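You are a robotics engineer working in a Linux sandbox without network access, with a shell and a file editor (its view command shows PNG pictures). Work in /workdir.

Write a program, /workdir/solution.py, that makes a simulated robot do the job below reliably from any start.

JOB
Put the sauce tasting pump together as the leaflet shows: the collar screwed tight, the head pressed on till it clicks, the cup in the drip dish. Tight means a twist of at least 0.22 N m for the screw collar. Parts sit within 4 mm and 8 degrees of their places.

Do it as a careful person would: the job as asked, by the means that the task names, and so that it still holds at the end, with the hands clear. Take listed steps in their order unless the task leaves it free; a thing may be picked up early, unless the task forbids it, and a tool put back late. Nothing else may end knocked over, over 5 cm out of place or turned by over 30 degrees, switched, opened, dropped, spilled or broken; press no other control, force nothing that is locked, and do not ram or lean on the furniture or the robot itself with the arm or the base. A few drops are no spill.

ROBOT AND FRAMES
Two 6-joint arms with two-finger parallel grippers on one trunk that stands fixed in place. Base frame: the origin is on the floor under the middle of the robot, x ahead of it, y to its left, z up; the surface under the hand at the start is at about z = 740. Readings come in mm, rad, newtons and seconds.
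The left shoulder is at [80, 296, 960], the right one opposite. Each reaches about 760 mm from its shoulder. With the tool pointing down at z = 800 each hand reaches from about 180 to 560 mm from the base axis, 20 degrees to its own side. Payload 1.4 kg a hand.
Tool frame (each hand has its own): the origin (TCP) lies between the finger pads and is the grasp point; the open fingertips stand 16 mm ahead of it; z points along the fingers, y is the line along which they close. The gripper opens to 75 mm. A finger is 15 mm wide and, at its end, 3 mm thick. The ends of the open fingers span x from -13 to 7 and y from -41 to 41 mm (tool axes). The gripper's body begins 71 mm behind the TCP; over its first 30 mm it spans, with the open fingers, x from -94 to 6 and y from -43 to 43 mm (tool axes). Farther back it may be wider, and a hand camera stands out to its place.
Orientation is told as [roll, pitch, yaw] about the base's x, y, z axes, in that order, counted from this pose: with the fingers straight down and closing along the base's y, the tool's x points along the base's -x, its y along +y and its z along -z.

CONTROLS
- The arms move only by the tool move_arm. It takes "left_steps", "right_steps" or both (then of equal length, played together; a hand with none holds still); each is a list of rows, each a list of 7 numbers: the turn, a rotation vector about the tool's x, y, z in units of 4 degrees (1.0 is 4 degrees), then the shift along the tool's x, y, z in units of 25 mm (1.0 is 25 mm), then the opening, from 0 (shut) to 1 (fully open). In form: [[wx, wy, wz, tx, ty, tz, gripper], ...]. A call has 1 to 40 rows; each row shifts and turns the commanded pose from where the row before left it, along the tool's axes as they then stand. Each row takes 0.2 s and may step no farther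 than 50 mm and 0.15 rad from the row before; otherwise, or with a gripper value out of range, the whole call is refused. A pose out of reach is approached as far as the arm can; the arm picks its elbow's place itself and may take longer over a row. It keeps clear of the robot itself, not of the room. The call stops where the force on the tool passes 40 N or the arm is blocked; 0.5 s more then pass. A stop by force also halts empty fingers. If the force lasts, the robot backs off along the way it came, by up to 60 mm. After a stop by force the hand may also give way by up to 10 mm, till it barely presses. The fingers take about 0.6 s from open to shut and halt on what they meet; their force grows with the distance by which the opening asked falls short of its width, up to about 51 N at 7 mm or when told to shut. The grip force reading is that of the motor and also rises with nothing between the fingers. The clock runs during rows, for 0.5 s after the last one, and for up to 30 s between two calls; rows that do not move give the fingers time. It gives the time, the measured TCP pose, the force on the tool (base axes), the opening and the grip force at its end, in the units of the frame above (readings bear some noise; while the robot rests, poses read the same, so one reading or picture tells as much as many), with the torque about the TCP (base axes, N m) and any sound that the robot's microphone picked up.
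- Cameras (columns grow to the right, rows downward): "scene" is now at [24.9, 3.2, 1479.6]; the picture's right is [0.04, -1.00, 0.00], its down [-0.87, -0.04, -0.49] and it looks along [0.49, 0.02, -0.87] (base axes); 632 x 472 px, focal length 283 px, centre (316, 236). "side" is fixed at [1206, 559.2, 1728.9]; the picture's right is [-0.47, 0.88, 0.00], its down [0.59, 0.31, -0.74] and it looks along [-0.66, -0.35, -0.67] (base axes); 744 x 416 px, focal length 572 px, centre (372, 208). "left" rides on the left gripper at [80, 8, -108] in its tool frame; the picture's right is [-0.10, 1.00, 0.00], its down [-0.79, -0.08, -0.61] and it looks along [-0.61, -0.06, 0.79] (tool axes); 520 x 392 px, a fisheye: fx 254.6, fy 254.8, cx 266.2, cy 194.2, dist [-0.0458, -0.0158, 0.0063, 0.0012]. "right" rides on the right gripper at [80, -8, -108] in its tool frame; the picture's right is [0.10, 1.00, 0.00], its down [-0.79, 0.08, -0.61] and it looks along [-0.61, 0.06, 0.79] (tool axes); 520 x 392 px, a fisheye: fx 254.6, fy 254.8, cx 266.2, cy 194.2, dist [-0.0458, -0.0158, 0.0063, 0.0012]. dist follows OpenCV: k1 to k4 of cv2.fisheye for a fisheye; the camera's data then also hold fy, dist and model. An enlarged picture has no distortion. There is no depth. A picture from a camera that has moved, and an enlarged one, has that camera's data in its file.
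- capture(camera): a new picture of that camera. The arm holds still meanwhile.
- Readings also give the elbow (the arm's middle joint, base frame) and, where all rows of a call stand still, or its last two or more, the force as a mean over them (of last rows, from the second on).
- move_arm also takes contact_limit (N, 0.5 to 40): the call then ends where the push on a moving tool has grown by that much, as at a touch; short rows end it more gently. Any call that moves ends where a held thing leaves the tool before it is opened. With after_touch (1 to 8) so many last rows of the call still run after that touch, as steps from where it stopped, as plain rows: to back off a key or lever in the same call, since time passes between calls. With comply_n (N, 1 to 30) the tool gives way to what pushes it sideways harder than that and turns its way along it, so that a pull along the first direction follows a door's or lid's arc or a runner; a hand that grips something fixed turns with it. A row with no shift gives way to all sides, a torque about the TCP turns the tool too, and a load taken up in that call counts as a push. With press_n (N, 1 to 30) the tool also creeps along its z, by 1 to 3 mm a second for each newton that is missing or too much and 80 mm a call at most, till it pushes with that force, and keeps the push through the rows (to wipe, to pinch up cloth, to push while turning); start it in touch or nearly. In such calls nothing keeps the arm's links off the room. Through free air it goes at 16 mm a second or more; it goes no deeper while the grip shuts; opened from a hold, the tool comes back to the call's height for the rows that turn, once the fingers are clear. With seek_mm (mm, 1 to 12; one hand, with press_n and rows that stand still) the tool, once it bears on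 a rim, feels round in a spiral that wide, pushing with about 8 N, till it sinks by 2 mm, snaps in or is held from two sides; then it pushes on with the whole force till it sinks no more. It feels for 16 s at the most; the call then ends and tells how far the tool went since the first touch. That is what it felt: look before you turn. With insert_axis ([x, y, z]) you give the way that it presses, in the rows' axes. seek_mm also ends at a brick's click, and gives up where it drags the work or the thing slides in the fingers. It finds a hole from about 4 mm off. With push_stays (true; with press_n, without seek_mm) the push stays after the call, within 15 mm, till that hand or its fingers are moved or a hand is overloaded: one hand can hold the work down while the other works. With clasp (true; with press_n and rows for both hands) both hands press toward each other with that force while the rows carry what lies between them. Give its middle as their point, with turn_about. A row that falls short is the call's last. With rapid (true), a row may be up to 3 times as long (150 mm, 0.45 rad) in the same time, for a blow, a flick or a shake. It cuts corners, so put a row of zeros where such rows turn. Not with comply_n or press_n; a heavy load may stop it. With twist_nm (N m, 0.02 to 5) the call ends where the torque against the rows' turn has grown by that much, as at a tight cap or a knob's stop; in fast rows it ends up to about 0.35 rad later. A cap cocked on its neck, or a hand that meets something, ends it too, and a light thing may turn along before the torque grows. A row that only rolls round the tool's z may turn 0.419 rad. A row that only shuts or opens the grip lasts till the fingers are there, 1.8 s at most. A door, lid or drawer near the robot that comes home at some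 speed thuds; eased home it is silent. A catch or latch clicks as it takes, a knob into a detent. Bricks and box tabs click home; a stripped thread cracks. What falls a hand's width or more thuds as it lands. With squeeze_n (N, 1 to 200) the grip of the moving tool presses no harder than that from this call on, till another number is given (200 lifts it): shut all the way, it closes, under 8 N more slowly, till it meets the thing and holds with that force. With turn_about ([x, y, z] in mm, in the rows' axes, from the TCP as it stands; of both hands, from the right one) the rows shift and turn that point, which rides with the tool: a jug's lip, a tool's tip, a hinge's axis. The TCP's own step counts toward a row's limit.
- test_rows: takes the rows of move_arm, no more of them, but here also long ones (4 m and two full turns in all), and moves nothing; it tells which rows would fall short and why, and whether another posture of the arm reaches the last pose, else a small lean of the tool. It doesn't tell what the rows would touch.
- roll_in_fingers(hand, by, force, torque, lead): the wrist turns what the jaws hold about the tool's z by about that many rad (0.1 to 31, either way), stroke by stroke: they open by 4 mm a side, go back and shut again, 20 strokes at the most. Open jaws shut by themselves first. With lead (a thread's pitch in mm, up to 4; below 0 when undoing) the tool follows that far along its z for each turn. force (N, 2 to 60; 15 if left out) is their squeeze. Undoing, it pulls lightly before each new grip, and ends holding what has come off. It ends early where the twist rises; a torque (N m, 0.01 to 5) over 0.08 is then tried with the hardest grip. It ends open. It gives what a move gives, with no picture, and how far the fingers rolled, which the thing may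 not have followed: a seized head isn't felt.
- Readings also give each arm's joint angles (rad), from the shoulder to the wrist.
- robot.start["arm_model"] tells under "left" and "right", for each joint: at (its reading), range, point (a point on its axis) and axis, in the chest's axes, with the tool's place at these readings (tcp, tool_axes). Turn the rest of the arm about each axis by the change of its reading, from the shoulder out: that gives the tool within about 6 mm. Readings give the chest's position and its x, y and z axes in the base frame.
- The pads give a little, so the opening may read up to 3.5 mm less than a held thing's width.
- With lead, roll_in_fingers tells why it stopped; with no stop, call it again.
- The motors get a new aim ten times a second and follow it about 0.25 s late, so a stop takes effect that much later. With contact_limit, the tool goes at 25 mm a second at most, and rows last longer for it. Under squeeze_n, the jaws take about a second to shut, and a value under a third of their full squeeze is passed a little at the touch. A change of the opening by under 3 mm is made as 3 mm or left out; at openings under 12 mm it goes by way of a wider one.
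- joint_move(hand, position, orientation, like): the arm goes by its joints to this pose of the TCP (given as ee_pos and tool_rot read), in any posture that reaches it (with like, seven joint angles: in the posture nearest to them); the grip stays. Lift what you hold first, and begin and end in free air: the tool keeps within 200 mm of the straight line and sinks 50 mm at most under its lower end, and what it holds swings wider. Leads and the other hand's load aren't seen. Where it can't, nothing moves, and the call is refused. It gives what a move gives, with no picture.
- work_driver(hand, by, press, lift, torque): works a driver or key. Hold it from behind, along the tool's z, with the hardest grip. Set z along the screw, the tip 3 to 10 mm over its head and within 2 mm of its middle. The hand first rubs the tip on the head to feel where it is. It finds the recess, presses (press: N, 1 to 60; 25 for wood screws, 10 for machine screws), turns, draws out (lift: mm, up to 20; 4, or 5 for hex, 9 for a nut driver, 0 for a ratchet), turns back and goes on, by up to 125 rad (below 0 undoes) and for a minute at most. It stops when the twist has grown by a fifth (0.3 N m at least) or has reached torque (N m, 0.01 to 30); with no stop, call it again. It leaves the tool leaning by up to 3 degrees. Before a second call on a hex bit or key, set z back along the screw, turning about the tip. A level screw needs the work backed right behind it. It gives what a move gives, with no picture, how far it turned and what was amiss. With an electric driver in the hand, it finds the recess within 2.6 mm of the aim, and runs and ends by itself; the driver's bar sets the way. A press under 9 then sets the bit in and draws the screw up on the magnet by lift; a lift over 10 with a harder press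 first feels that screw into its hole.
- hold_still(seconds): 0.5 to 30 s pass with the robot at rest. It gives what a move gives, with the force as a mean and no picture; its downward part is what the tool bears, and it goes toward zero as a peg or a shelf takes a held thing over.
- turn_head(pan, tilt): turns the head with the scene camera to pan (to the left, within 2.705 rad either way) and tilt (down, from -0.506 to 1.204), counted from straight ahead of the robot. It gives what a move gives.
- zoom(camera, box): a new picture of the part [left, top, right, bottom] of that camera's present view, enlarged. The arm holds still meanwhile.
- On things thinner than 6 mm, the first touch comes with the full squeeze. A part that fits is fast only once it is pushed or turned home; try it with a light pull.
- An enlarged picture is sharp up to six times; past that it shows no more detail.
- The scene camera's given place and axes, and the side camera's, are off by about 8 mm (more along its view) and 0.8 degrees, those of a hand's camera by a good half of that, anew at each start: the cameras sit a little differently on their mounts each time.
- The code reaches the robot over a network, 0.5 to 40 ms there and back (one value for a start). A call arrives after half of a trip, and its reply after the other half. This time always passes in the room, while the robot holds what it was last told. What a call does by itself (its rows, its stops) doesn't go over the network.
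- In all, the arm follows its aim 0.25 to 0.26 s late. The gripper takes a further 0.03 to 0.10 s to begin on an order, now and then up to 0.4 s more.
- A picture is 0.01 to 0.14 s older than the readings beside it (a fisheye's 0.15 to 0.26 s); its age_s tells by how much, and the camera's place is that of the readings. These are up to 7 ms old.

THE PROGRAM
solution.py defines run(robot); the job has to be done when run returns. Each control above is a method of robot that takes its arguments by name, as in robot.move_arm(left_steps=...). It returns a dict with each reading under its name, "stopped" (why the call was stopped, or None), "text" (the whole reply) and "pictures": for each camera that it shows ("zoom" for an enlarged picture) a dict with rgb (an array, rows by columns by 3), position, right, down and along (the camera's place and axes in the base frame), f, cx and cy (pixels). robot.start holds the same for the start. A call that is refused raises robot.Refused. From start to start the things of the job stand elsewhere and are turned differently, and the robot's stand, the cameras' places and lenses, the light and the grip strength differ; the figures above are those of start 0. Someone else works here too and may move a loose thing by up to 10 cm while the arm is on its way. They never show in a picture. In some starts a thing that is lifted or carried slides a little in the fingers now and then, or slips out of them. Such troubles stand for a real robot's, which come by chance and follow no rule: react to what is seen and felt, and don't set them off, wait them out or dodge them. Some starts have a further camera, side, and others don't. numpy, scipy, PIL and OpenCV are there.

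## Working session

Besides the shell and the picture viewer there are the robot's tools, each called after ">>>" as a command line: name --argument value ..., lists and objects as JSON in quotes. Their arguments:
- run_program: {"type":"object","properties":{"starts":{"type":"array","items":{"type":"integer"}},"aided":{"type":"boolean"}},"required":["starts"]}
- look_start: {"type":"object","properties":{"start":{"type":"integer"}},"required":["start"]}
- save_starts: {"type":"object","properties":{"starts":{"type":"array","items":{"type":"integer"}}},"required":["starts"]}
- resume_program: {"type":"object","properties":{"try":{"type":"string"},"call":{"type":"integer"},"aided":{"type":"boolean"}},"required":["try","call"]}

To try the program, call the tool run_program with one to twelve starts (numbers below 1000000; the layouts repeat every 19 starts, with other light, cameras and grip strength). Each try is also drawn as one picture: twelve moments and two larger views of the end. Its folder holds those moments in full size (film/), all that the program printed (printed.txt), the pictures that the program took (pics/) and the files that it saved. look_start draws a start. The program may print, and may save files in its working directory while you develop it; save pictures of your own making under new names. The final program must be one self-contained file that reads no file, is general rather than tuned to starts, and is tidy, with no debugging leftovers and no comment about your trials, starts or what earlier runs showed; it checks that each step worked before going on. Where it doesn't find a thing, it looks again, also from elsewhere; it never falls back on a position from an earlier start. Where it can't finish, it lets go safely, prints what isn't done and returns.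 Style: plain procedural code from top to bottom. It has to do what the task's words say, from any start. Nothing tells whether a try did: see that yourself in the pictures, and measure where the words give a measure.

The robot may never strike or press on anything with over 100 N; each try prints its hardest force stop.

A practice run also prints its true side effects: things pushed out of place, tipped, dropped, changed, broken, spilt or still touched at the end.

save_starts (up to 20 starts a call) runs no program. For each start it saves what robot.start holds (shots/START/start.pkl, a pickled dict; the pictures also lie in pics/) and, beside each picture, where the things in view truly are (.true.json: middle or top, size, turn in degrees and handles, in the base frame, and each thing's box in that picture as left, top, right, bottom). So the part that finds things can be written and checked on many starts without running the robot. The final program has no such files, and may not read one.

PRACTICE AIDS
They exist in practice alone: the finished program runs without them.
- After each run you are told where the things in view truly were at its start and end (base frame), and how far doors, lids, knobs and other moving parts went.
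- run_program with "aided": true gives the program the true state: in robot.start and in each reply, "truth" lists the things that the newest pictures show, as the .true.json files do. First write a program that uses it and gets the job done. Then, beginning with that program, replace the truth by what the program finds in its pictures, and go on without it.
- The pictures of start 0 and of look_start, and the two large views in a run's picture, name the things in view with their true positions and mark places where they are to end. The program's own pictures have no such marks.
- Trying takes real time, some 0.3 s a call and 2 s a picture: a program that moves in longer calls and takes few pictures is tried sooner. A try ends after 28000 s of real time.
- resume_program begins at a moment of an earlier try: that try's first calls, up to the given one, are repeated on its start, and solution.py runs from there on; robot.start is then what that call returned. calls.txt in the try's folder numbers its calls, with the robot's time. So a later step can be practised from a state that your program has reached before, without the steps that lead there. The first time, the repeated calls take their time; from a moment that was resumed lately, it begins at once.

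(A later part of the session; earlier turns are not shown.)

```bash
cd /workdir; ls; wc -l src/*; cat build.sh cmp.sh sum.sh ed.py; ls runs | tail -20
```

```text
build.sh
cal.pkl
cal2.pkl
cal3.pkl
cal4.pkl
cal5.pkl
cmp.sh
dev
ed.py
m.png
m2.png
m3.png
mont.py
off.py
old1
old2
parts4.pkl
parts5.pkl
parts6.pkl
pics
runs
shots
shp.py
solution.py
src
start0
sum.sh
t.py
truth19.json
  237 src/a_geom.py
   54 src/b_shapes.py
  155 src/c_vision.py
  173 src/d_arm.py
   85 src/e_clear.py
  167 src/f_move.py
  112 src/g_look.py
  214 src/h_find.py
  169 src/h_plan.py
  267 src/i_hand.py
   89 src/j_screw.py
  106 src/k_job.py
   19 src/y_cup.py
   17 src/y_dev.py
   16 src/y_dev2.py
   13 src/y_grip.py
   20 src/y_probe.py
   11 src/y_survey.py
   73 src/z_debug.py
 1997 total
cd /workdir/src; cat [a-x]_*.py z_debug.py $1 > ../solution.py
# compact view of a step: cmp.sh run step [lines]
awk -v s="^== $2 " '$0~s{f=1;print;next} /^==/{f=0} f' runs/$1/out.txt | grep -vE "^  File|\^\^|#[0-9]+ s " | sed 's/  */ /g; s/\[ /[/g' | cut -c1-150 | head -${3:-40}
for d in "$@"; do echo "### $d"; grep -vE "^      #|^    off |located .* scene|  File|\^\^|goal cost|width|grasp off|fit: lag" runs/$d/out.txt | sed 's/  */ /g; s/\[ /[/g; s/ at call / @/' | awk '/^==/{printf "\n"} {printf "%s |",substr($0,1,170)}'; echo; done
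def sub(f,a,b,n=1):
    p='/workdir/src/'+f+'.py'; s=open(p).read()
    assert s.count(a)>=1,(f,a)
    assert n!=1 or s.count(a)==1,(f,a,s.count(a))
    open(p,'w').write(s.replace(a,b))
def between(f,a,b,new):
    p='/workdir/src/'+f+'.py'; s=open(p).read(); i=s.index(a); j=s.index(b,i+1) if b else len(s)
    open(p,'w').write(s[:i]+new+s[j:])
028_start1
028_start10
028_start11
028_start2
028_start3
028_start4
028_start5
028_start6
028_start7
028_start8
028_start9
029_start4
030_start4
031_start39
031_start40
031_start41
031_start43
031_start44
031_start45
032_start43
```

```bash
cd /workdir/src; cat a_geom.py b_shapes.py
```

```text
"""Puts the sauce tasting pump together in the leaflet's order.

Things are found by laying the outlines of their known shapes on the edges in the pictures.
Poses are 4 x 4 matrices in the base frame, in mm. A part's own z axis points up when it is fitted.
"""
from contextlib import suppress
from types import SimpleNamespace as Record

import cv2
import numpy as np
from scipy.sparse.csgraph import shortest_path
from scipy.spatial.distance import cdist
from scipy.spatial.transform import Rotation

TABLE = 740.0
DEG = np.pi / 180
EYE = np.eye(4)
UP = np.array([0.0, 0.0, 1.0])
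SIDE = {"left": 1, "right": -1}
OTHER = {"left": "right", "right": "left"}
state = Record()
rng = np.random.default_rng(0)
inv = np.linalg.inv
norm = np.linalg.norm


class Trouble(Exception):
    """A step did not work out."""


class NoWay(Trouble):
    """An arm has no clear way to where it should go."""


# ---------------------------------------------------------------- poses

def shift(x=0.0, y=0.0, z=0.0):
    xyz = np.stack(np.broadcast_arrays(x, y, z), -1)
    T = np.tile(EYE, xyz.shape[:-1] + (1, 1))
    T[..., :3, 3] = xyz
    return T


def spin(axis, angle):
    i, j = ("xyz".index(axis) + 1) % 3, ("xyz".index(axis) + 2) % 3
    T = np.tile(EYE, np.shape(angle) + (1, 1))
    T[..., i, i] = T[..., j, j] = np.cos(angle)
    T[..., j, i] = np.sin(angle)
    T[..., i, j] = -np.sin(angle)
    return T


def unit(v):
    return v / (norm(v, axis=-1, keepdims=True) + 1e-12)


def axes(position, x, z):
    """The pose at a position whose z axis is z and whose x axis is the nearest to x."""
    z = unit(np.asarray(z, float))
    y = unit(np.cross(z, x))
    T = np.tile(EYE, y.shape[:-1] + (1, 1))
    T[..., :3, :] = np.stack(np.broadcast_arrays(np.cross(y, z), y, z, position), -1)
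    return T


def carry(T, points):
    return np.asarray(points, float) @ np.swapaxes(T[..., :3, :3], -1, -2) + T[..., None, :3, 3]


def spot(T, x=0.0, y=0.0, z=0.0):
    return T[..., :3, :3] @ [x, y, z] + T[..., :3, 3]


def nudged(T, motion):
    """T turned about its own origin and shifted by motion = (rotation vector, shift), in base axes."""
    out = T.copy()
    out[:3, :3] = cv2.Rodrigues(np.array(motion[:3], float))[0] @ T[:3, :3]
    out[:3, 3] += motion[3:]
    return out


def motion_between(A, B):
    R = B[:3, :3] @ A[:3, :3].T
    sine = (R - R.T)[[2, 0, 1], [1, 2, 0]] / 2
    return np.concatenate([unit(sine) * np.arctan2(norm(sine), (np.trace(R) - 1) / 2), B[:3, 3] - A[:3, 3]])


def lever(offset):
    """Turns a motion about one point into the same motion about the point at this offset from it."""
    return np.block([[np.eye(3), np.zeros((3, 3))], [np.cross(np.eye(3), offset).T, np.eye(3)]])


def spread(lean, turn, across, height, pivot=(0, 0, 0)):
    """A pose's covariance from degrees of lean and turn about a pivot off its origin, and mm sideways and up."""
    root = lever(-np.array(pivot, float)) * [lean * DEG, lean * DEG, turn * DEG, across, across, height]
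    return root @ root.T


def along(offset):
    """The covariance of a pose that is in doubt by this offset, either way."""
    return np.outer(np.r_[0, 0, 0, offset], np.r_[0, 0, 0, offset])


# ---------------------------------------------------------------- shapes

def sections(rows):
    """Rows of (z, radius) or (z, half length, half width, corner radius[, middle x, middle y])."""
    return np.array([(r[0], r[1], r[1], r[1], 0, 0) if len(r) == 2 else (*r, 0, 0)[:6] for r in rows], float)


def solid(outer, inner=(), at=EYE, soft=(), clear=False):
    """A body lofted through its sections, less a hollow. Sections listed as soft show no edge."""
    return Record(kind="solid", outer=sections(outer), inner=sections(inner), at=at, soft=soft, clear=clear)


def wire(points, radius):
    return Record(kind="wire", line=np.array(points, float), radius=radius)


def block(x, y, z):
    """A box from the given ranges of x, y and z."""
    half, middle = (np.ptp(x) / 2, np.ptp(y) / 2), (np.mean(x), np.mean(y))
    return solid([(height, *half, 0.2, *middle) for height in z])


def peg(x, y, radius, height, bore=0.0):
    hollow = [(9, bore), (height, bore)] if bore else ()
    return solid([(8, radius), (height, radius)], hollow, shift(x, y))


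def hulls(shape):
    """Upright rounded boxes that enclose a shape: (pose, half sizes, corner radius)."""
    out = []
    for piece in shape:
        if piece.kind == "ball":
            out.append((EYE, np.full(3, piece.radius), piece.radius))
        elif piece.kind == "wire":
            for a, b in zip(piece.line, piece.line[1:]):
                half = np.array([piece.radius, piece.radius, norm(b - a) / 2 + piece.radius / 2])
                out.append((axes((a + b) / 2, [0.1, 1, 0], b - a), half, piece.radius))
        else:
            for a, b in zip(piece.outer, piece.outer[1:]):
                wide = a if a[1] > b[1] else b
                if b[0] - a[0] > 0.1:
                    middle = shift(wide[4], wide[5], (a[0] + b[0]) / 2)
                    out.append((piece.at @ middle, np.array([*wide[1:3], (b[0] - a[0]) / 2]), wide[3]))
    return out


def hull_distance(T, half, corner, points):
    local = np.abs((points - T[:3, 3]) @ T[:3, :3])
    dx, dy, dz = local[..., 0] - half[0] + corner, local[..., 1] - half[1] + corner, local[..., 2] - half[2]
    flat = np.hypot(np.maximum(dx, 0), np.maximum(dy, 0)) + np.minimum(np.maximum(dx, dy), 0) - corner
    return np.hypot(np.maximum(flat, 0), np.maximum(dz, 0)) + np.minimum(np.maximum(flat, dz), 0)


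def within(loft, points):
    a, b, r, x, y = (np.interp(points[:, 2], loft[:, 0], loft[:, k]) for k in range(1, 6))
    dx, dy = np.maximum(np.abs(points[:, 0] - x) - a + r, 0), np.maximum(np.abs(points[:, 1] - y) - b + r, 0)
    return (points[:, 2] >= loft[0, 0]) & (points[:, 2] <= loft[-1, 0]) & (dx * dx + dy * dy <= r * r)


def inside(shape, points):
    hit = np.zeros(points.shape[:-1], bool)
    for piece in shape:
        if piece.kind == "solid":
            local, loft = (points - piece.at[:3, 3]) @ piece.at[:3, :3], piece.outer
            wide = (loft[:, 1:3] + np.abs(loft[:, 4:])).max(0)
            near = (local[..., 2] >= loft[0, 0]) & (local[..., 2] <= loft[-1, 0])
            near &= (np.abs(local[..., 0]) <= wide[0]) & (np.abs(local[..., 1]) <= wide[1])
            if near.any():
                near[near] = within(loft, local[near])
                if len(piece.inner):
                    near[near] = ~within(piece.inner, local[near])
                hit |= near
    return hit


ANGLES = np.concatenate([np.linspace(0, np.pi / 2, 25) + k * np.pi / 2 for k in range(4)])
QUADRANTS = np.repeat([[1, 1], [-1, 1], [-1, -1], [1, -1]], 25, axis=0)
RADIAL = np.stack([np.cos(ANGLES), np.sin(ANGLES), 0 * ANGLES], 1)
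RAY_STEPS = np.concatenate([np.arange(0.8, 6, 0.8), np.arange(6, 40, 1.5), np.arange(40, 130, 3.0)])[:, None]


def ring(z, a, b, corner, x, y):
    return np.column_stack([QUADRANTS * [a - corner, b - corner] + [x, y], 0 * ANGLES + z]) + corner * RADIAL


def resample(line, step, least=1):
    arc = np.r_[0, np.cumsum(norm(np.diff(line[:, :3], axis=0), axis=1))]
    count = max(least, int(arc[-1] / step))
    where = (np.arange(count) + 0.5) * arc[-1] / count
    return np.stack([np.interp(where, arc, column) for column in line.T], 1)


def solid_edges(piece, eye, step):
    """Rows of (point, tangent, outward normal) along a solid's rims and along its outline for this eye."""
    eye, out = (eye - piece.at[:3, 3]) @ piece.at[:3, :3], []
    for loft, sign in ((piece.outer, 1), (piece.inner, -1)):
        rings = [ring(*row) for row in loft]
        for k, points in enumerate(rings):
            if sign * (k + 1) not in piece.soft:
                rim = resample(np.column_stack([np.vstack([points, points[:1]]), np.r_[ANGLES, 2 * np.pi]]), step, 8)
                normal = np.stack([np.cos(rim[:, 3]), np.sin(rim[:, 3]), 0 * rim[:, 3]], 1)
                out.append(np.stack([rim[:, :3], np.cross(UP, normal), sign * normal], 1))
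        for low, high in zip(rings, rings[1:]):
            normals = np.cross(np.cross(UP, RADIAL), high - low)
            facing = (normals * (eye - low)).sum(1)
            flips = (facing[:-1] * facing[1:] < 0) & (np.arange(99) % 25 != 24) & (high[0, 2] - low[0, 2] > 0.3)
            for i in np.flatnonzero(flips):
                share = facing[i] / (facing[i] - facing[i + 1])
                ends = np.array([r[i] + share * (r[i + 1] - r[i]) for r in (low, high)])
                line = resample(ends, step)
                out.append(np.stack(np.broadcast_arrays(line, unit(ends[1] - ends[0]), sign * unit(normals[i])), 1))
    out = np.vstack(out) @ piece.at[:3, :3].T
    out[:, 0] += piece.at[:3, 3]
    return out


def contour(shape, eye, step):
    """Points and tangents of the edges that an eye at this place, in the shape's frame, can see."""
    out = []
    for piece in shape:
        if piece.kind == "solid":
            edges = solid_edges(piece, eye, step)
        elif piece.kind == "ball":
            normal = unit(resample(RADIAL, step / piece.radius, 16)) @ axes(0, [1, 0.1, 0], eye)[:3, :3].T
            edges = np.stack([piece.radius * normal, np.cross(unit(eye), normal), normal], 1)
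        else:
            line = resample(np.hstack([piece.line, np.gradient(piece.line, axis=0)]), step)
            tangent = unit(line[:, 3:])
            normal = unit(np.cross(tangent, eye - line[:, :3]))
            edges = np.vstack([np.stack([line[:, :3] + piece.radius * n, tangent, n], 1) for n in (normal, -normal)])
        rays = (edges[:, :1] + 0.15 * edges[:, 2:]) + unit(eye - edges[:, :1]) * RAY_STEPS
        screens = [other for other in shape if other.kind == "solid" and (other is piece or not other.clear)]
        out.append(edges[~inside(screens, rays).any(1)])
    return np.vstack(out)[:, 0], np.vstack(out)[:, 1]
def cup_shape(narrowing=1.0, at=EYE):
    """The thin cup, which turns oval in a grip."""
    outer, inner = ([(z, r * narrowing, r, r * narrowing) for z, r in rows]
                    for rows in (((0, 15.6), (34.5, 21.2), (34.51, 22.2), (36, 22.2)), ((1, 14.8), (36, 20.9))))
    return [solid(outer, inner, at, soft=(2, 3))]


COIL = np.linspace(0, 8, 129)
SHAPES = {
    "jar": [solid([(0, 28, 28, 8), (82.2, 28, 28, 8), (85.5, 21.25)], [(3, 18.55), (85.5, 18.55)],
                  soft=(1, 3, -1, -2), clear=True),
            solid([(85.5, 21.25), (105, 21.25)], [(85.5, 18.55), (105, 18.55)], soft=(-1,)),
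            solid([(0, 26.6, 26.6, 9.8)])],
    "barrel": [solid([(0, 4), (46, 4), (52, 13.1), (97.9, 13.1), (97.91, 20.5), (100.5, 20.5), (100.51, 13.5), (112, 13.5)],
                     [(54, 11.4), (112, 11.4)], soft=(-1,))],
    "ball": [Record(kind="ball", radius=6.0)],
    "spring": [wire(np.stack([8.25 * np.cos(2 * np.pi * COIL), 8.25 * np.sin(2 * np.pi * COIL),
                              np.interp(COIL, [0, 1, 7, 8], [0.8, 2.5, 33.5, 35.2])], 1), 0.77)],
    "piston": [solid([(0, 10), (14.7, 10), (14.71, 5.45), (65.1, 5.45), (67, 4.5)], soft=(4,))],
    "collar": [solid([(0, 25.7), (15.9, 25.6), (15.91, 17.7), (29, 16)], [(26, 6.15), (29, 6.15)], soft=(-1,))],
    "head": [solid([(0, 10.5), (25.2, 10.5), (25.21, 18.5), (27, 19), (29.5, 19), (32, 17.5)], soft=(2, 4, 5)),
             wire([(12, 0, 18.4), (64, 0, 16.6), (67, 0, 16), (69.7, 0, 14.2), (71.4, 0, 11.6), (72, 0, 8.5), (72, 0, 2)], 4)],
    "dish": [solid([(0, 28.7, 25, 2.5), (16, 30, 26, 4.3)], [(3.2, 26.5, 22.3, 1), (16, 27.9, 23.7, 3.5)])],
    "cup": cup_shape(),
    "stand": [solid([(z, 77.7, 75, 0.2, -33.2) for z in (0, 9.5)], soft=(1,)),
              solid([(9.5, 33.1, 33.1, 0.2), (39.8, 32.35, 32.35, 0.2)], [(9.5, 29.75, 29.75, 0.2), (39.8, 30.3, 30.3, 0.2)]),
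              solid([(z, 29.65, 33.7, 0.2) for z in (9.5, 14.75)], [(z, 28, 32.05, 0.2) for z in (9.5, 14.75)], shift(-73.4)),
              solid([(0, 9.8, 29.4, 0.2)], at=shift(-32.8, 0, 24.25) @ spin("y", -90 * DEG))],
    "board": [solid([(0, 85, 115, 2.7), (8, 85, 115, 2.7)]), peg(45, 75, 11, 54, 4), peg(45, 0, 14, 14.5, 9.5),
              peg(45, -75, 5, 22), peg(-45, 75, 5, 22), peg(-45, 0, 7, 16, 3.2)],
    "leaflet": [solid([(z, 0.3, half, 0.2) for z in heights], at=spin("y", 29 * DEG), clear=True)
                for half, heights in ((210, (0, 305)), (202, (8, 96, 184, 272)), (101, (8, 272)), (0.3, (8, 272)))],
}
HULLS = {name: hulls(shape) for name, shape in SHAPES.items()}
HULLS["spring"] = hulls([solid([(0, 9), (36, 9)])])
HULLS["leaflet"] = hulls([solid([(z, 9, 218, 1) for z in (0, 313)], at=spin("y", 29 * DEG)),
                          block((-12, 190), (-218, 218), (0, 14))])
HULLS["dish"] = hulls([block((-30, 30), (-26, 26), (0, 3.2))]
                      + [block((x - 1, x + 1), (-26, 26), (0, 16)) for x in (-29, 29)]
                      + [block((-30, 30), (y - 1, y + 1), (0, 16)) for y in (-25, 25)])
MIDDLES = {"jar": (0, 0, 52), "barrel": (0, 0, 56), "ball": (0, 0, 0), "spring": (0, 0, 18), "piston": (0, 0, 33),
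           "collar": (0, 0, 14), "head": (28, 0, 16), "dish": (0, 0, 8), "cup": (0, 0, 18), "stand": (-30, 0, 15),
           "board": (0, 0, 8), "leaflet": (76, 0, 132)}
FINGER = np.array([(-58, -93, 25), (-43, -58, 20), (-30, -40.5, 15.3), (-11.5, -26, 7.6), (0, -19, 5.6), (8, -12.25, 4.2),
                   (13, -7.7, 3.3), (15.7, -5, 2.8)])
FINGER_BACK = 5.6


def finger_shapes(opening):
    """Both fingers in the tool frame; FINGER lists height, slanted edge and thickness."""
    return [solid([(z, (FINGER_BACK - x) / 2, thick / 2, 0.1, (FINGER_BACK + x) / 2, side * (opening + thick) / 2)
                   for z, x, thick in FINGER], soft=range(len(FINGER))) for side in (1, -1)]
```

```bash
cd /workdir/src; cat c_vision.py d_arm.py
```

```text
# ---------------------------------------------------------------- edges in pictures

BINS = 12


def make_view(picture, camera_pose):
    """A picture with its sharp edges (soft shadows are played down) and their strength by direction."""
    image = np.sqrt(picture["rgb"].astype(np.float32) + 4)
    (gx, gy), (wide_x, wide_y) = ([cv2.Sobel(cv2.GaussianBlur(image, (0, 0), blur), -1, k, 1 - k, scale=1 / 8)
                                   for k in (1, 0)] for blur in (0.8, 2.8))
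    energy = (gx * gx + gy * gy).mean(2)
    sharp = 1.5 * np.clip(1 - np.sqrt((wide_x ** 2 + wide_y ** 2).mean(2) / (energy + 1e-6)), 0, 1)
    gain = sharp[..., None] / max(0.17, 3.5 * float(np.sqrt(np.percentile(energy, 35))))
    gx, gy = gx * gain, gy * gain
    xx, xy, yy = (gx * gx).mean(2), (gx * gy).mean(2), (gy * gy).mean(2)
    layers = []
    for angle in np.arange(BINS) * np.pi / BINS:
        c, s = float(np.cos(angle)), float(np.sin(angle))
        across = np.maximum(xx * c * c + 2 * xy * c * s + yy * s * s, 0)
        layer = np.tanh(np.maximum(np.sqrt(across) - np.sqrt(np.maximum(xx + yy - across, 0)), 0))
        layers.append(cv2.GaussianBlur(cv2.dilate(layer, np.ones((3, 3))), (0, 0), 1.0))
    return Record(T=camera_pose, f=picture["f"], middle=np.array([picture["cx"], picture["cy"]]) - 0.5,
                  size=np.array(image.shape[1::-1]), rgb=picture["rgb"], gx=gx, gy=gy, layers=np.array(layers),
                  blockers={})


def project(view, points):
    local = (points - view.T[:3, 3]) @ view.T[:3, :3]
    return view.middle + view.f * local[..., :2] / np.maximum(local[..., 2:], 1)


def in_frame(view, pixels, border=3):
    return ((pixels > border) & (pixels < view.size - 1 - border)).all(-1)


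def sample(image, pixels):
    pixels = pixels.astype(np.float32)
    return cv2.remap(image, pixels[..., 0], pixels[..., 1], cv2.INTER_LINEAR)


def shape_of(name):
    if name == "cup" and name in state.held:
        return cup_shape(0.89, axes(0, state.known[name][1, :3], UP))
    return finger_shapes(state.width[name]) if name in SIDE else SHAPES[name]


def visible_edges(view, name, T, spacing=5):
    """The contour of a thing at T, in its own frame, without what other things hide or the frame cuts off."""
    eye = spot(inv(T) @ view.T)
    points, tangents = contour(shape_of(name), eye, spacing * norm(eye) / view.f)
    world = carry(T, points)
    seen = in_frame(view, project(view, world))
    rays = world[:, None] + unit(spot(view.T) - world)[:, None] * RAY_STEPS
    for other, (shape, pose) in view.blockers.items():
        if other != name:
            seen[seen] = ~inside(shape, (rays[seen] - pose[:3, 3]) @ pose[:3, :3]).any(1)
    return points[seen], tangents[seen], seen.mean()


def pixels_and_normals(view, T, points, tangents):
    pixels = project(view, carry(T, points))
    return pixels, unit(project(view, carry(T, points + 0.1 * tangents)) - pixels)[:, ::-1] * [-1, 1]


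def direction_bins(normals):
    return np.round(np.arctan2(normals[:, 1], normals[:, 0]) * BINS / np.pi).astype(int) % BINS


def pixel_gradient(view, T, points):
    """How the pixels of these points change with a motion of T: an array of 2 x 6 matrices."""
    local = (points - view.T[:3, 3]) @ view.T[:3, :3]
    rows = view.T[:3, :2].T - (local[:, :2] / local[:, 2:])[..., None] * view.T[:3, 2]
    rows = rows * (view.f / local[:, 2])[:, None, None]
    return np.concatenate([np.cross((points - spot(T))[:, None], rows), rows], -1)


def surprise(prior, cov, T):
    drift = motion_between(prior, T)
    return drift @ np.linalg.solve(cov, drift)


def slide_onto_edges(view, T, points, tangents, cov):
    """T moved across the view, as far as its covariance allows, to where its edges match best, and that match."""
    pixels, normals = pixels_and_normals(view, T, points, tangents)
    middle = points.mean(0, keepdims=True)
    gradient = pixel_gradient(view, T, carry(T, middle))[0]
    pixel_cov = gradient @ cov @ gradient.T
    span = int(min(3 * np.sqrt(pixel_cov.diagonal().max()), 150)) + 2
    score = np.zeros((2 * span + 1, 2 * span + 1), np.float32)
    for (u, v), k in zip(np.round(pixels).astype(int) - span, direction_bins(normals)):
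        window = view.layers[k, max(v, 0):max(v + 2 * span + 1, 0), max(u, 0):max(u + 2 * span + 1, 0)]
        score[max(-v, 0):max(-v, 0) + window.shape[0], max(-u, 0):max(-u, 0) + window.shape[1]] += window
    (a, b), (_, c), offsets = *inv(pixel_cov + np.eye(2)), np.arange(-span, span + 1.0)
    score = score / len(points) - 0.005 * (a * offsets ** 2 + 2 * b * np.outer(offsets, offsets) + c * offsets[:, None] ** 2)
    goal = project(view, carry(T, middle))[0] + np.unravel_index(score.argmax(), score.shape)[::-1] - span
    for _ in range(3):
        T = nudged(T, cov @ gradient.T @ np.linalg.solve(pixel_cov, goal - project(view, carry(T, middle))[0]))
    return T, score.max()


def settle_on_edges(view, name, T, prior, cov, widths=(4, 3, 2, 2, 1.3, 1, 1)):
    """Moves a thing from T till its edges lie on those of the picture.

    Returns the pose, the share of its edges that match (less if they all run one way), and what the picture
    alone says about the pose: rows whose product with (motion from T, 1) is the misfit.
    """
    stiffness = np.eye(7)
    stiffness[1:, 1:] = inv(cov)
    for stage, width in enumerate(widths):
        if stage % 4 == 0:
            points, tangents, share = visible_edges(view, name, T)
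        if len(points) < 12:
            return Record(T=T, quality=0.0, share=0.0)
        pixels, normals = pixels_and_normals(view, T, points, tangents)
        steps = np.arange(-np.ceil(2.5 * width) - 1, np.ceil(2.5 * width) + 1.1, 0.5)
        probes = pixels[:, None] + normals[:, None] * steps[:, None]
        gx, gy, (nx, ny) = sample(view.gx, probes), sample(view.gy, probes), normals.T[..., None, None]
        across, askew = (np.sqrt((g * g).mean(-1)) for g in (gx * nx + gy * ny, gx * ny - gy * nx))
        edge = np.maximum(across - askew, 0)
        peak = (edge[:, 1:-1] >= edge[:, :-2]) & (edge[:, 1:-1] > edge[:, 2:])
        best = np.argmax(peak * np.tanh(edge[:, 1:-1] / 2.4) * np.exp(-steps[1:-1] ** 2 / (2 * width ** 2)), 1)
        before, top, after = (edge[np.arange(len(edge)), best + k] for k in range(3))
        miss = -steps[best + 1] - 0.25 * np.clip((before - after) / np.minimum(before - 2 * top + after, -1e-6), -1, 1)
        strength = np.tanh(top) ** 2 * peak[np.arange(len(edge)), best]
        world = carry(T, points)
        swelling = ((pixels - pixels.mean(0)) * normals).sum(1) * 0.15 / norm(world.std(0))
        J = np.column_stack([swelling, np.einsum("ni,nij->nj", normals, pixel_gradient(view, T, world))])
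        drift, left = np.r_[0, motion_between(prior, T)], miss
        for _ in range(4):
            weight = 0.5 * strength / (1 + (left / (0.6 * width)) ** 2) ** 2
            step = -np.linalg.solve(J.T @ (J * weight[:, None]) + stiffness, J.T @ (weight * miss) + stiffness @ drift)
            left = miss + J @ step
        T = nudged(T, step[1:])
    rows = np.column_stack([J, miss + J[:, 1:] @ step[1:]]) * np.sqrt(weight)[:, None]
    rows = np.linalg.qr(np.vstack([rows, np.eye(8)[0]]), mode="r")[1:7, 1:]
    match, facing = strength * np.exp(-left ** 2 / 3), (normals @ RADIAL[:50:4, :2].T) ** 4
    weakest = ((match @ facing + 2 * match.mean()) / (facing.sum(0) + 2)).min()
    return Record(T=T, quality=min(match.mean(), 2.2 * weakest), share=share, rows=rows, middle=world.mean(0))


def sight(view, name, T, cov):
    """The best fit of a thing that is expected at T with this covariance."""
    points, tangents, _ = visible_edges(view, name, T)
    if len(points) < 12:
        return Record(T=T, quality=0.0, share=0.0)
    points, tangents = points[::len(points) // 120 + 1], tangents[::len(points) // 120 + 1]
    gradients = pixel_gradient(view, T, carry(T, points))
    mean = gradients.mean(0)
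    unslid = cov - cov @ mean.T @ np.linalg.solve(mean @ cov @ mean.T + 0.01 * np.eye(2), mean @ cov)
    blur = np.sqrt(np.einsum("nij,jk,nik->n", gradients, unslid, gradients).mean())
    motions = rng.multivariate_normal(np.zeros(6), unslid, int(np.clip(5 * blur - 8, 0, 60)), check_valid="ignore")
    starts = [slide_onto_edges(view, nudged(T, motion), points, tangents, cov) for motion in [np.zeros(6), *motions]]
    starts.sort(key=lambda start: -start[1])
    fits = [settle_on_edges(view, name, start, T, cov) for start, _ in starts[:2 + len(starts) // 15]]
    return max(fits, key=lambda fit: fit.quality - 0.003 * surprise(T, cov, fit.T))
# ---------------------------------------------------------------- the arms

LOWEST = np.array([-2.58, -1.535, 0.33, -1.536, 0.035, -2.059])
HIGHEST = np.array([3.0, 2.059, 3.054, 1.536, 3.107, 2.059])
PARKED = np.array([-0.5, -0.1, 1.55, 1.2, np.pi / 2, 0.0])
FLANGE = spin("y", 90 * DEG) @ shift(44, 0, 166.3)
DOWN = spin("y", np.pi)
CAMERA = {hand: axes([80, 7.8 * s, -108.2], [-0.098 * s, 0.995, 0], [-0.609, -0.06 * s, 0.791])
          for hand, s in SIDE.items()}
# An arm's errors, in order: each joint's offset, sag, sine term, cosine term and play, then the camera's mount.
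PLAY, PLAY_SIZE, MOUNT = slice(23, 29), 0.002, slice(29, 35)
ERROR_MEANS = np.r_[np.zeros(6), 0.001, 0.001, 0.012, 0.014, 0.014, np.zeros(24)]
ERROR_SIZES = np.r_[0.015, [0.035] * 5, 0.002, 0.002, 0.005, 0.004, 0.002, [0.015] * 12, [PLAY_SIZE] * 6,
                    [0.006] * 3, 3, 3, 7]


def links(hand, q):
    """Frames at joints 2 to 6 and of the tool, for one set of joint angles or many."""
    s, q = SIDE[hand], np.moveaxis(q, -1, 0)
    upper = shift(60, 300 * s, 960) @ spin("z", -s * q[0]) @ shift(20) @ spin("y", q[1])
    fore = upper @ shift(z=264) @ spin("y", q[2] - np.pi / 2)
    wrist = fore @ shift(245, 0, 60) @ spin("y", q[3])
    swivel = wrist @ shift(74) @ spin("z", s * (q[4] - np.pi / 2))
    roll = swivel @ spin("x", -s * q[5])
    return upper, fore, wrist, swivel, roll, roll @ FLANGE


def solve_joints(hand, T):
    """Joint angles for tool poses; an elbow angle of zero marks a pose that is too far."""
    s, roll = SIDE[hand], T @ inv(FLANGE)
    x, y, z = np.moveaxis(spot(roll) - [60, 300 * s, 960], -1, 0)
    heading = np.arctan2(y, x)
    M = spin("z", -heading) @ roll
    pitch = np.arctan2(-M[..., 2, 0], M[..., 0, 0])
    out, up, fore = np.hypot(x, y) - 20 - 74 * np.cos(pitch), z + 74 * np.sin(pitch), np.hypot(245, 60)
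    bend = np.arccos(np.clip((out ** 2 + up ** 2 - 264 ** 2 - fore ** 2) / (2 * 264 * fore), -1, 1))
    shoulder = np.pi / 2 - np.arctan2(up, out) - np.arctan2(fore * np.sin(bend), 264 + fore * np.cos(bend))
    elbow = (bend + np.arctan2(60, 245)) * (bend > 0)
    return np.stack([-s * heading, shoulder, elbow, pitch - shoulder - elbow + np.pi / 2,
                     np.pi / 2 + s * np.arcsin(np.clip(M[..., 1, 0], -1, 1)),
                     -s * np.arctan2(-M[..., 1, 2], M[..., 1, 1])], -1)


def joint_error(hand, q, known=None):
    """True less read joint angles."""
    errors, s = (known or state.known)[hand], SIDE[hand]
    upper, fore, wrist, swivel, roll, tool = links(hand, q)
    masses = [(1.2, spot(upper, z=132)), (1.0, spot(fore, 122, 0, 30)), (0.4, spot(swivel)),
              (0.35, spot(swivel, 30)), (0.6, spot(tool, -35, 0, -85))]
    loads = [0 * q[..., 0]]
    for k, (T, axis, sign) in enumerate([(upper, 1, 1), (fore, 1, 1), (wrist, 1, 1), (swivel, 2, s), (roll, 0, -s)]):
        arm = sum(mass * (place - T[..., :3, 3]) for mass, place in masses[k:])
        loads.append(0.00981 * sign * (arm[..., 0] * T[..., 1, axis] - arm[..., 1] * T[..., 0, axis]))
    sag = np.stack(loads, -1) * np.r_[0, errors[6:11]]
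    return errors[:6] + sag + np.sin(q) * errors[11:17] + np.cos(q) * errors[17:23] + errors[PLAY]


def reading(hand):
    """The tool's pose as the arm itself reckons it."""
    roll, pitch, yaw = state.reply[hand + "_tool_rot"]
    return shift(*state.reply[hand + "_ee_pos"]) @ spin("z", yaw) @ spin("y", pitch) @ spin("x", roll) @ DOWN


def joints_now(hand, known=None):
    return state.joints[hand] + joint_error(hand, state.joints[hand], known)


def as_read(hand, q):
    return q - joint_error(hand, q - joint_error(hand, q - joint_error(hand, q)))


def tool_now(hand, known=None):
    return links(hand, joints_now(hand, known))[-1]


def camera_mount(hand, known=None):
    return CAMERA[hand] @ nudged(EYE, (known or state.known)[hand][MOUNT])


def joint_slack(hand, q):
    """How far, in rad, these true joint angles are from the nearest stop and from the wrist's dead centre."""
    read = q - joint_error(hand, q)
    slack = np.minimum(np.minimum(read - LOWEST, HIGHEST - read).min(-1), q[..., 2] - LOWEST[2])
    return np.minimum(slack, 1.3 - np.abs(q[..., 4] - np.pi / 2))


# ---------------------------------------------------------------- what is believed
# state.known holds each arm's errors, the scene camera's pose and the pose of each thing that has been found
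# (in the tool frame while it is held). state.doubt is their joint covariance. Each sighting corrects them all.

SLOTS = {"left": np.arange(35), "right": np.arange(35, 70),
         **{name: 70 + 6 * k + np.arange(6) for k, name in enumerate(["scene", *SHAPES])}}


def pose_of(name, known=None):
    known = known or state.known
    if name in SIDE:
        return tool_now(name, known)
    return tool_now(state.held[name], known) @ known[name] if name in state.held else known[name]


def camera_now(camera, known=None):
    return pose_of(camera, known) @ (camera_mount(camera, known) if camera in SIDE else EYE)


def standing_things():
    return {name: T for name, T in state.known.items() if name in SHAPES and name not in state.held}


def assume(key, value, cov):
    """Replaces a belief by a new one that is independent of all the others."""
    state.known[key] = value
    state.doubt[SLOTS[key]] = state.doubt[:, SLOTS[key]] = 0
    loosen(key, cov)


def loosen(key, cov):
    state.doubt[np.ix_(SLOTS[key], SLOTS[key])] += cov


def forget(name):
    state.known.pop(name, None)
    state.held.pop(name, None)


def shake_play(hand, travelled):
    """What was learnt about the play of a joint fades as that joint moves."""
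    kept, slots = np.exp(-np.abs(travelled) / 0.03), SLOTS[hand][PLAY]
    state.known[hand][PLAY] *= kept
    state.doubt[slots] *= kept[:, None]
    state.doubt[:, slots] *= kept
    state.doubt[slots, slots] += (1 - kept ** 2) * PLAY_SIZE ** 2


def changed(value, step):
    return nudged(value, step) if value.ndim == 2 else value + step


def apparent(view, name, known=None):
    return view.T @ inv(camera_now(view.camera, known)) @ pose_of(name, known)


def expectation(view, name):
    """Where a thing should appear in a view, and how that changes with each belief."""
    T, H = apparent(view, name), np.zeros((6, len(state.doubt)))
    for key in {view.camera, name, state.held.get(name, name)}:
        for column, step in zip(SLOTS[key], 1e-4 * np.eye(len(SLOTS[key]))):
            known = {**state.known, key: changed(state.known[key], step)}
            H[:, column] = motion_between(T, apparent(view, name, known)) / 1e-4
    return T, H


def correct(A, misfit, noise):
    """A step of the Kalman filter, for a misfit that changes with the beliefs by A."""
    total = A @ state.doubt @ A.T + noise
    gain = np.linalg.solve(total, A @ state.doubt).T
    state.known = {key: changed(value, -gain[SLOTS[key]] @ misfit) for key, value in state.known.items()}
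    state.doubt -= gain @ total @ gain.T
    state.doubt = (state.doubt + state.doubt.T) / 2


def learn(view, fit, T, H):
    """Corrects all beliefs by a fit of the thing that was expected at T."""
    rows = fit.rows[:, :6]
    flaws = spread(0.3, 0.3, 0.12, 0.12, fit.middle - spot(fit.T)) + along(0.005 * (fit.middle - spot(view.T)))
    correct(rows @ H, fit.rows @ np.r_[motion_between(fit.T, T), 1], rows @ flaws @ rows.T + np.eye(6))


def settle_upright(name, height):
    """Corrects all beliefs by the fact that a thing stands upright at this height."""
    T = pose_of(name)
    A = np.eye(len(state.doubt))[SLOTS[name][[0, 1, 5]]]
    correct(A, [-T[1, 2], T[0, 2], T[2, 3] - height], np.diag([0.1 * DEG, 0.1 * DEG, 0.15]) ** 2)
```

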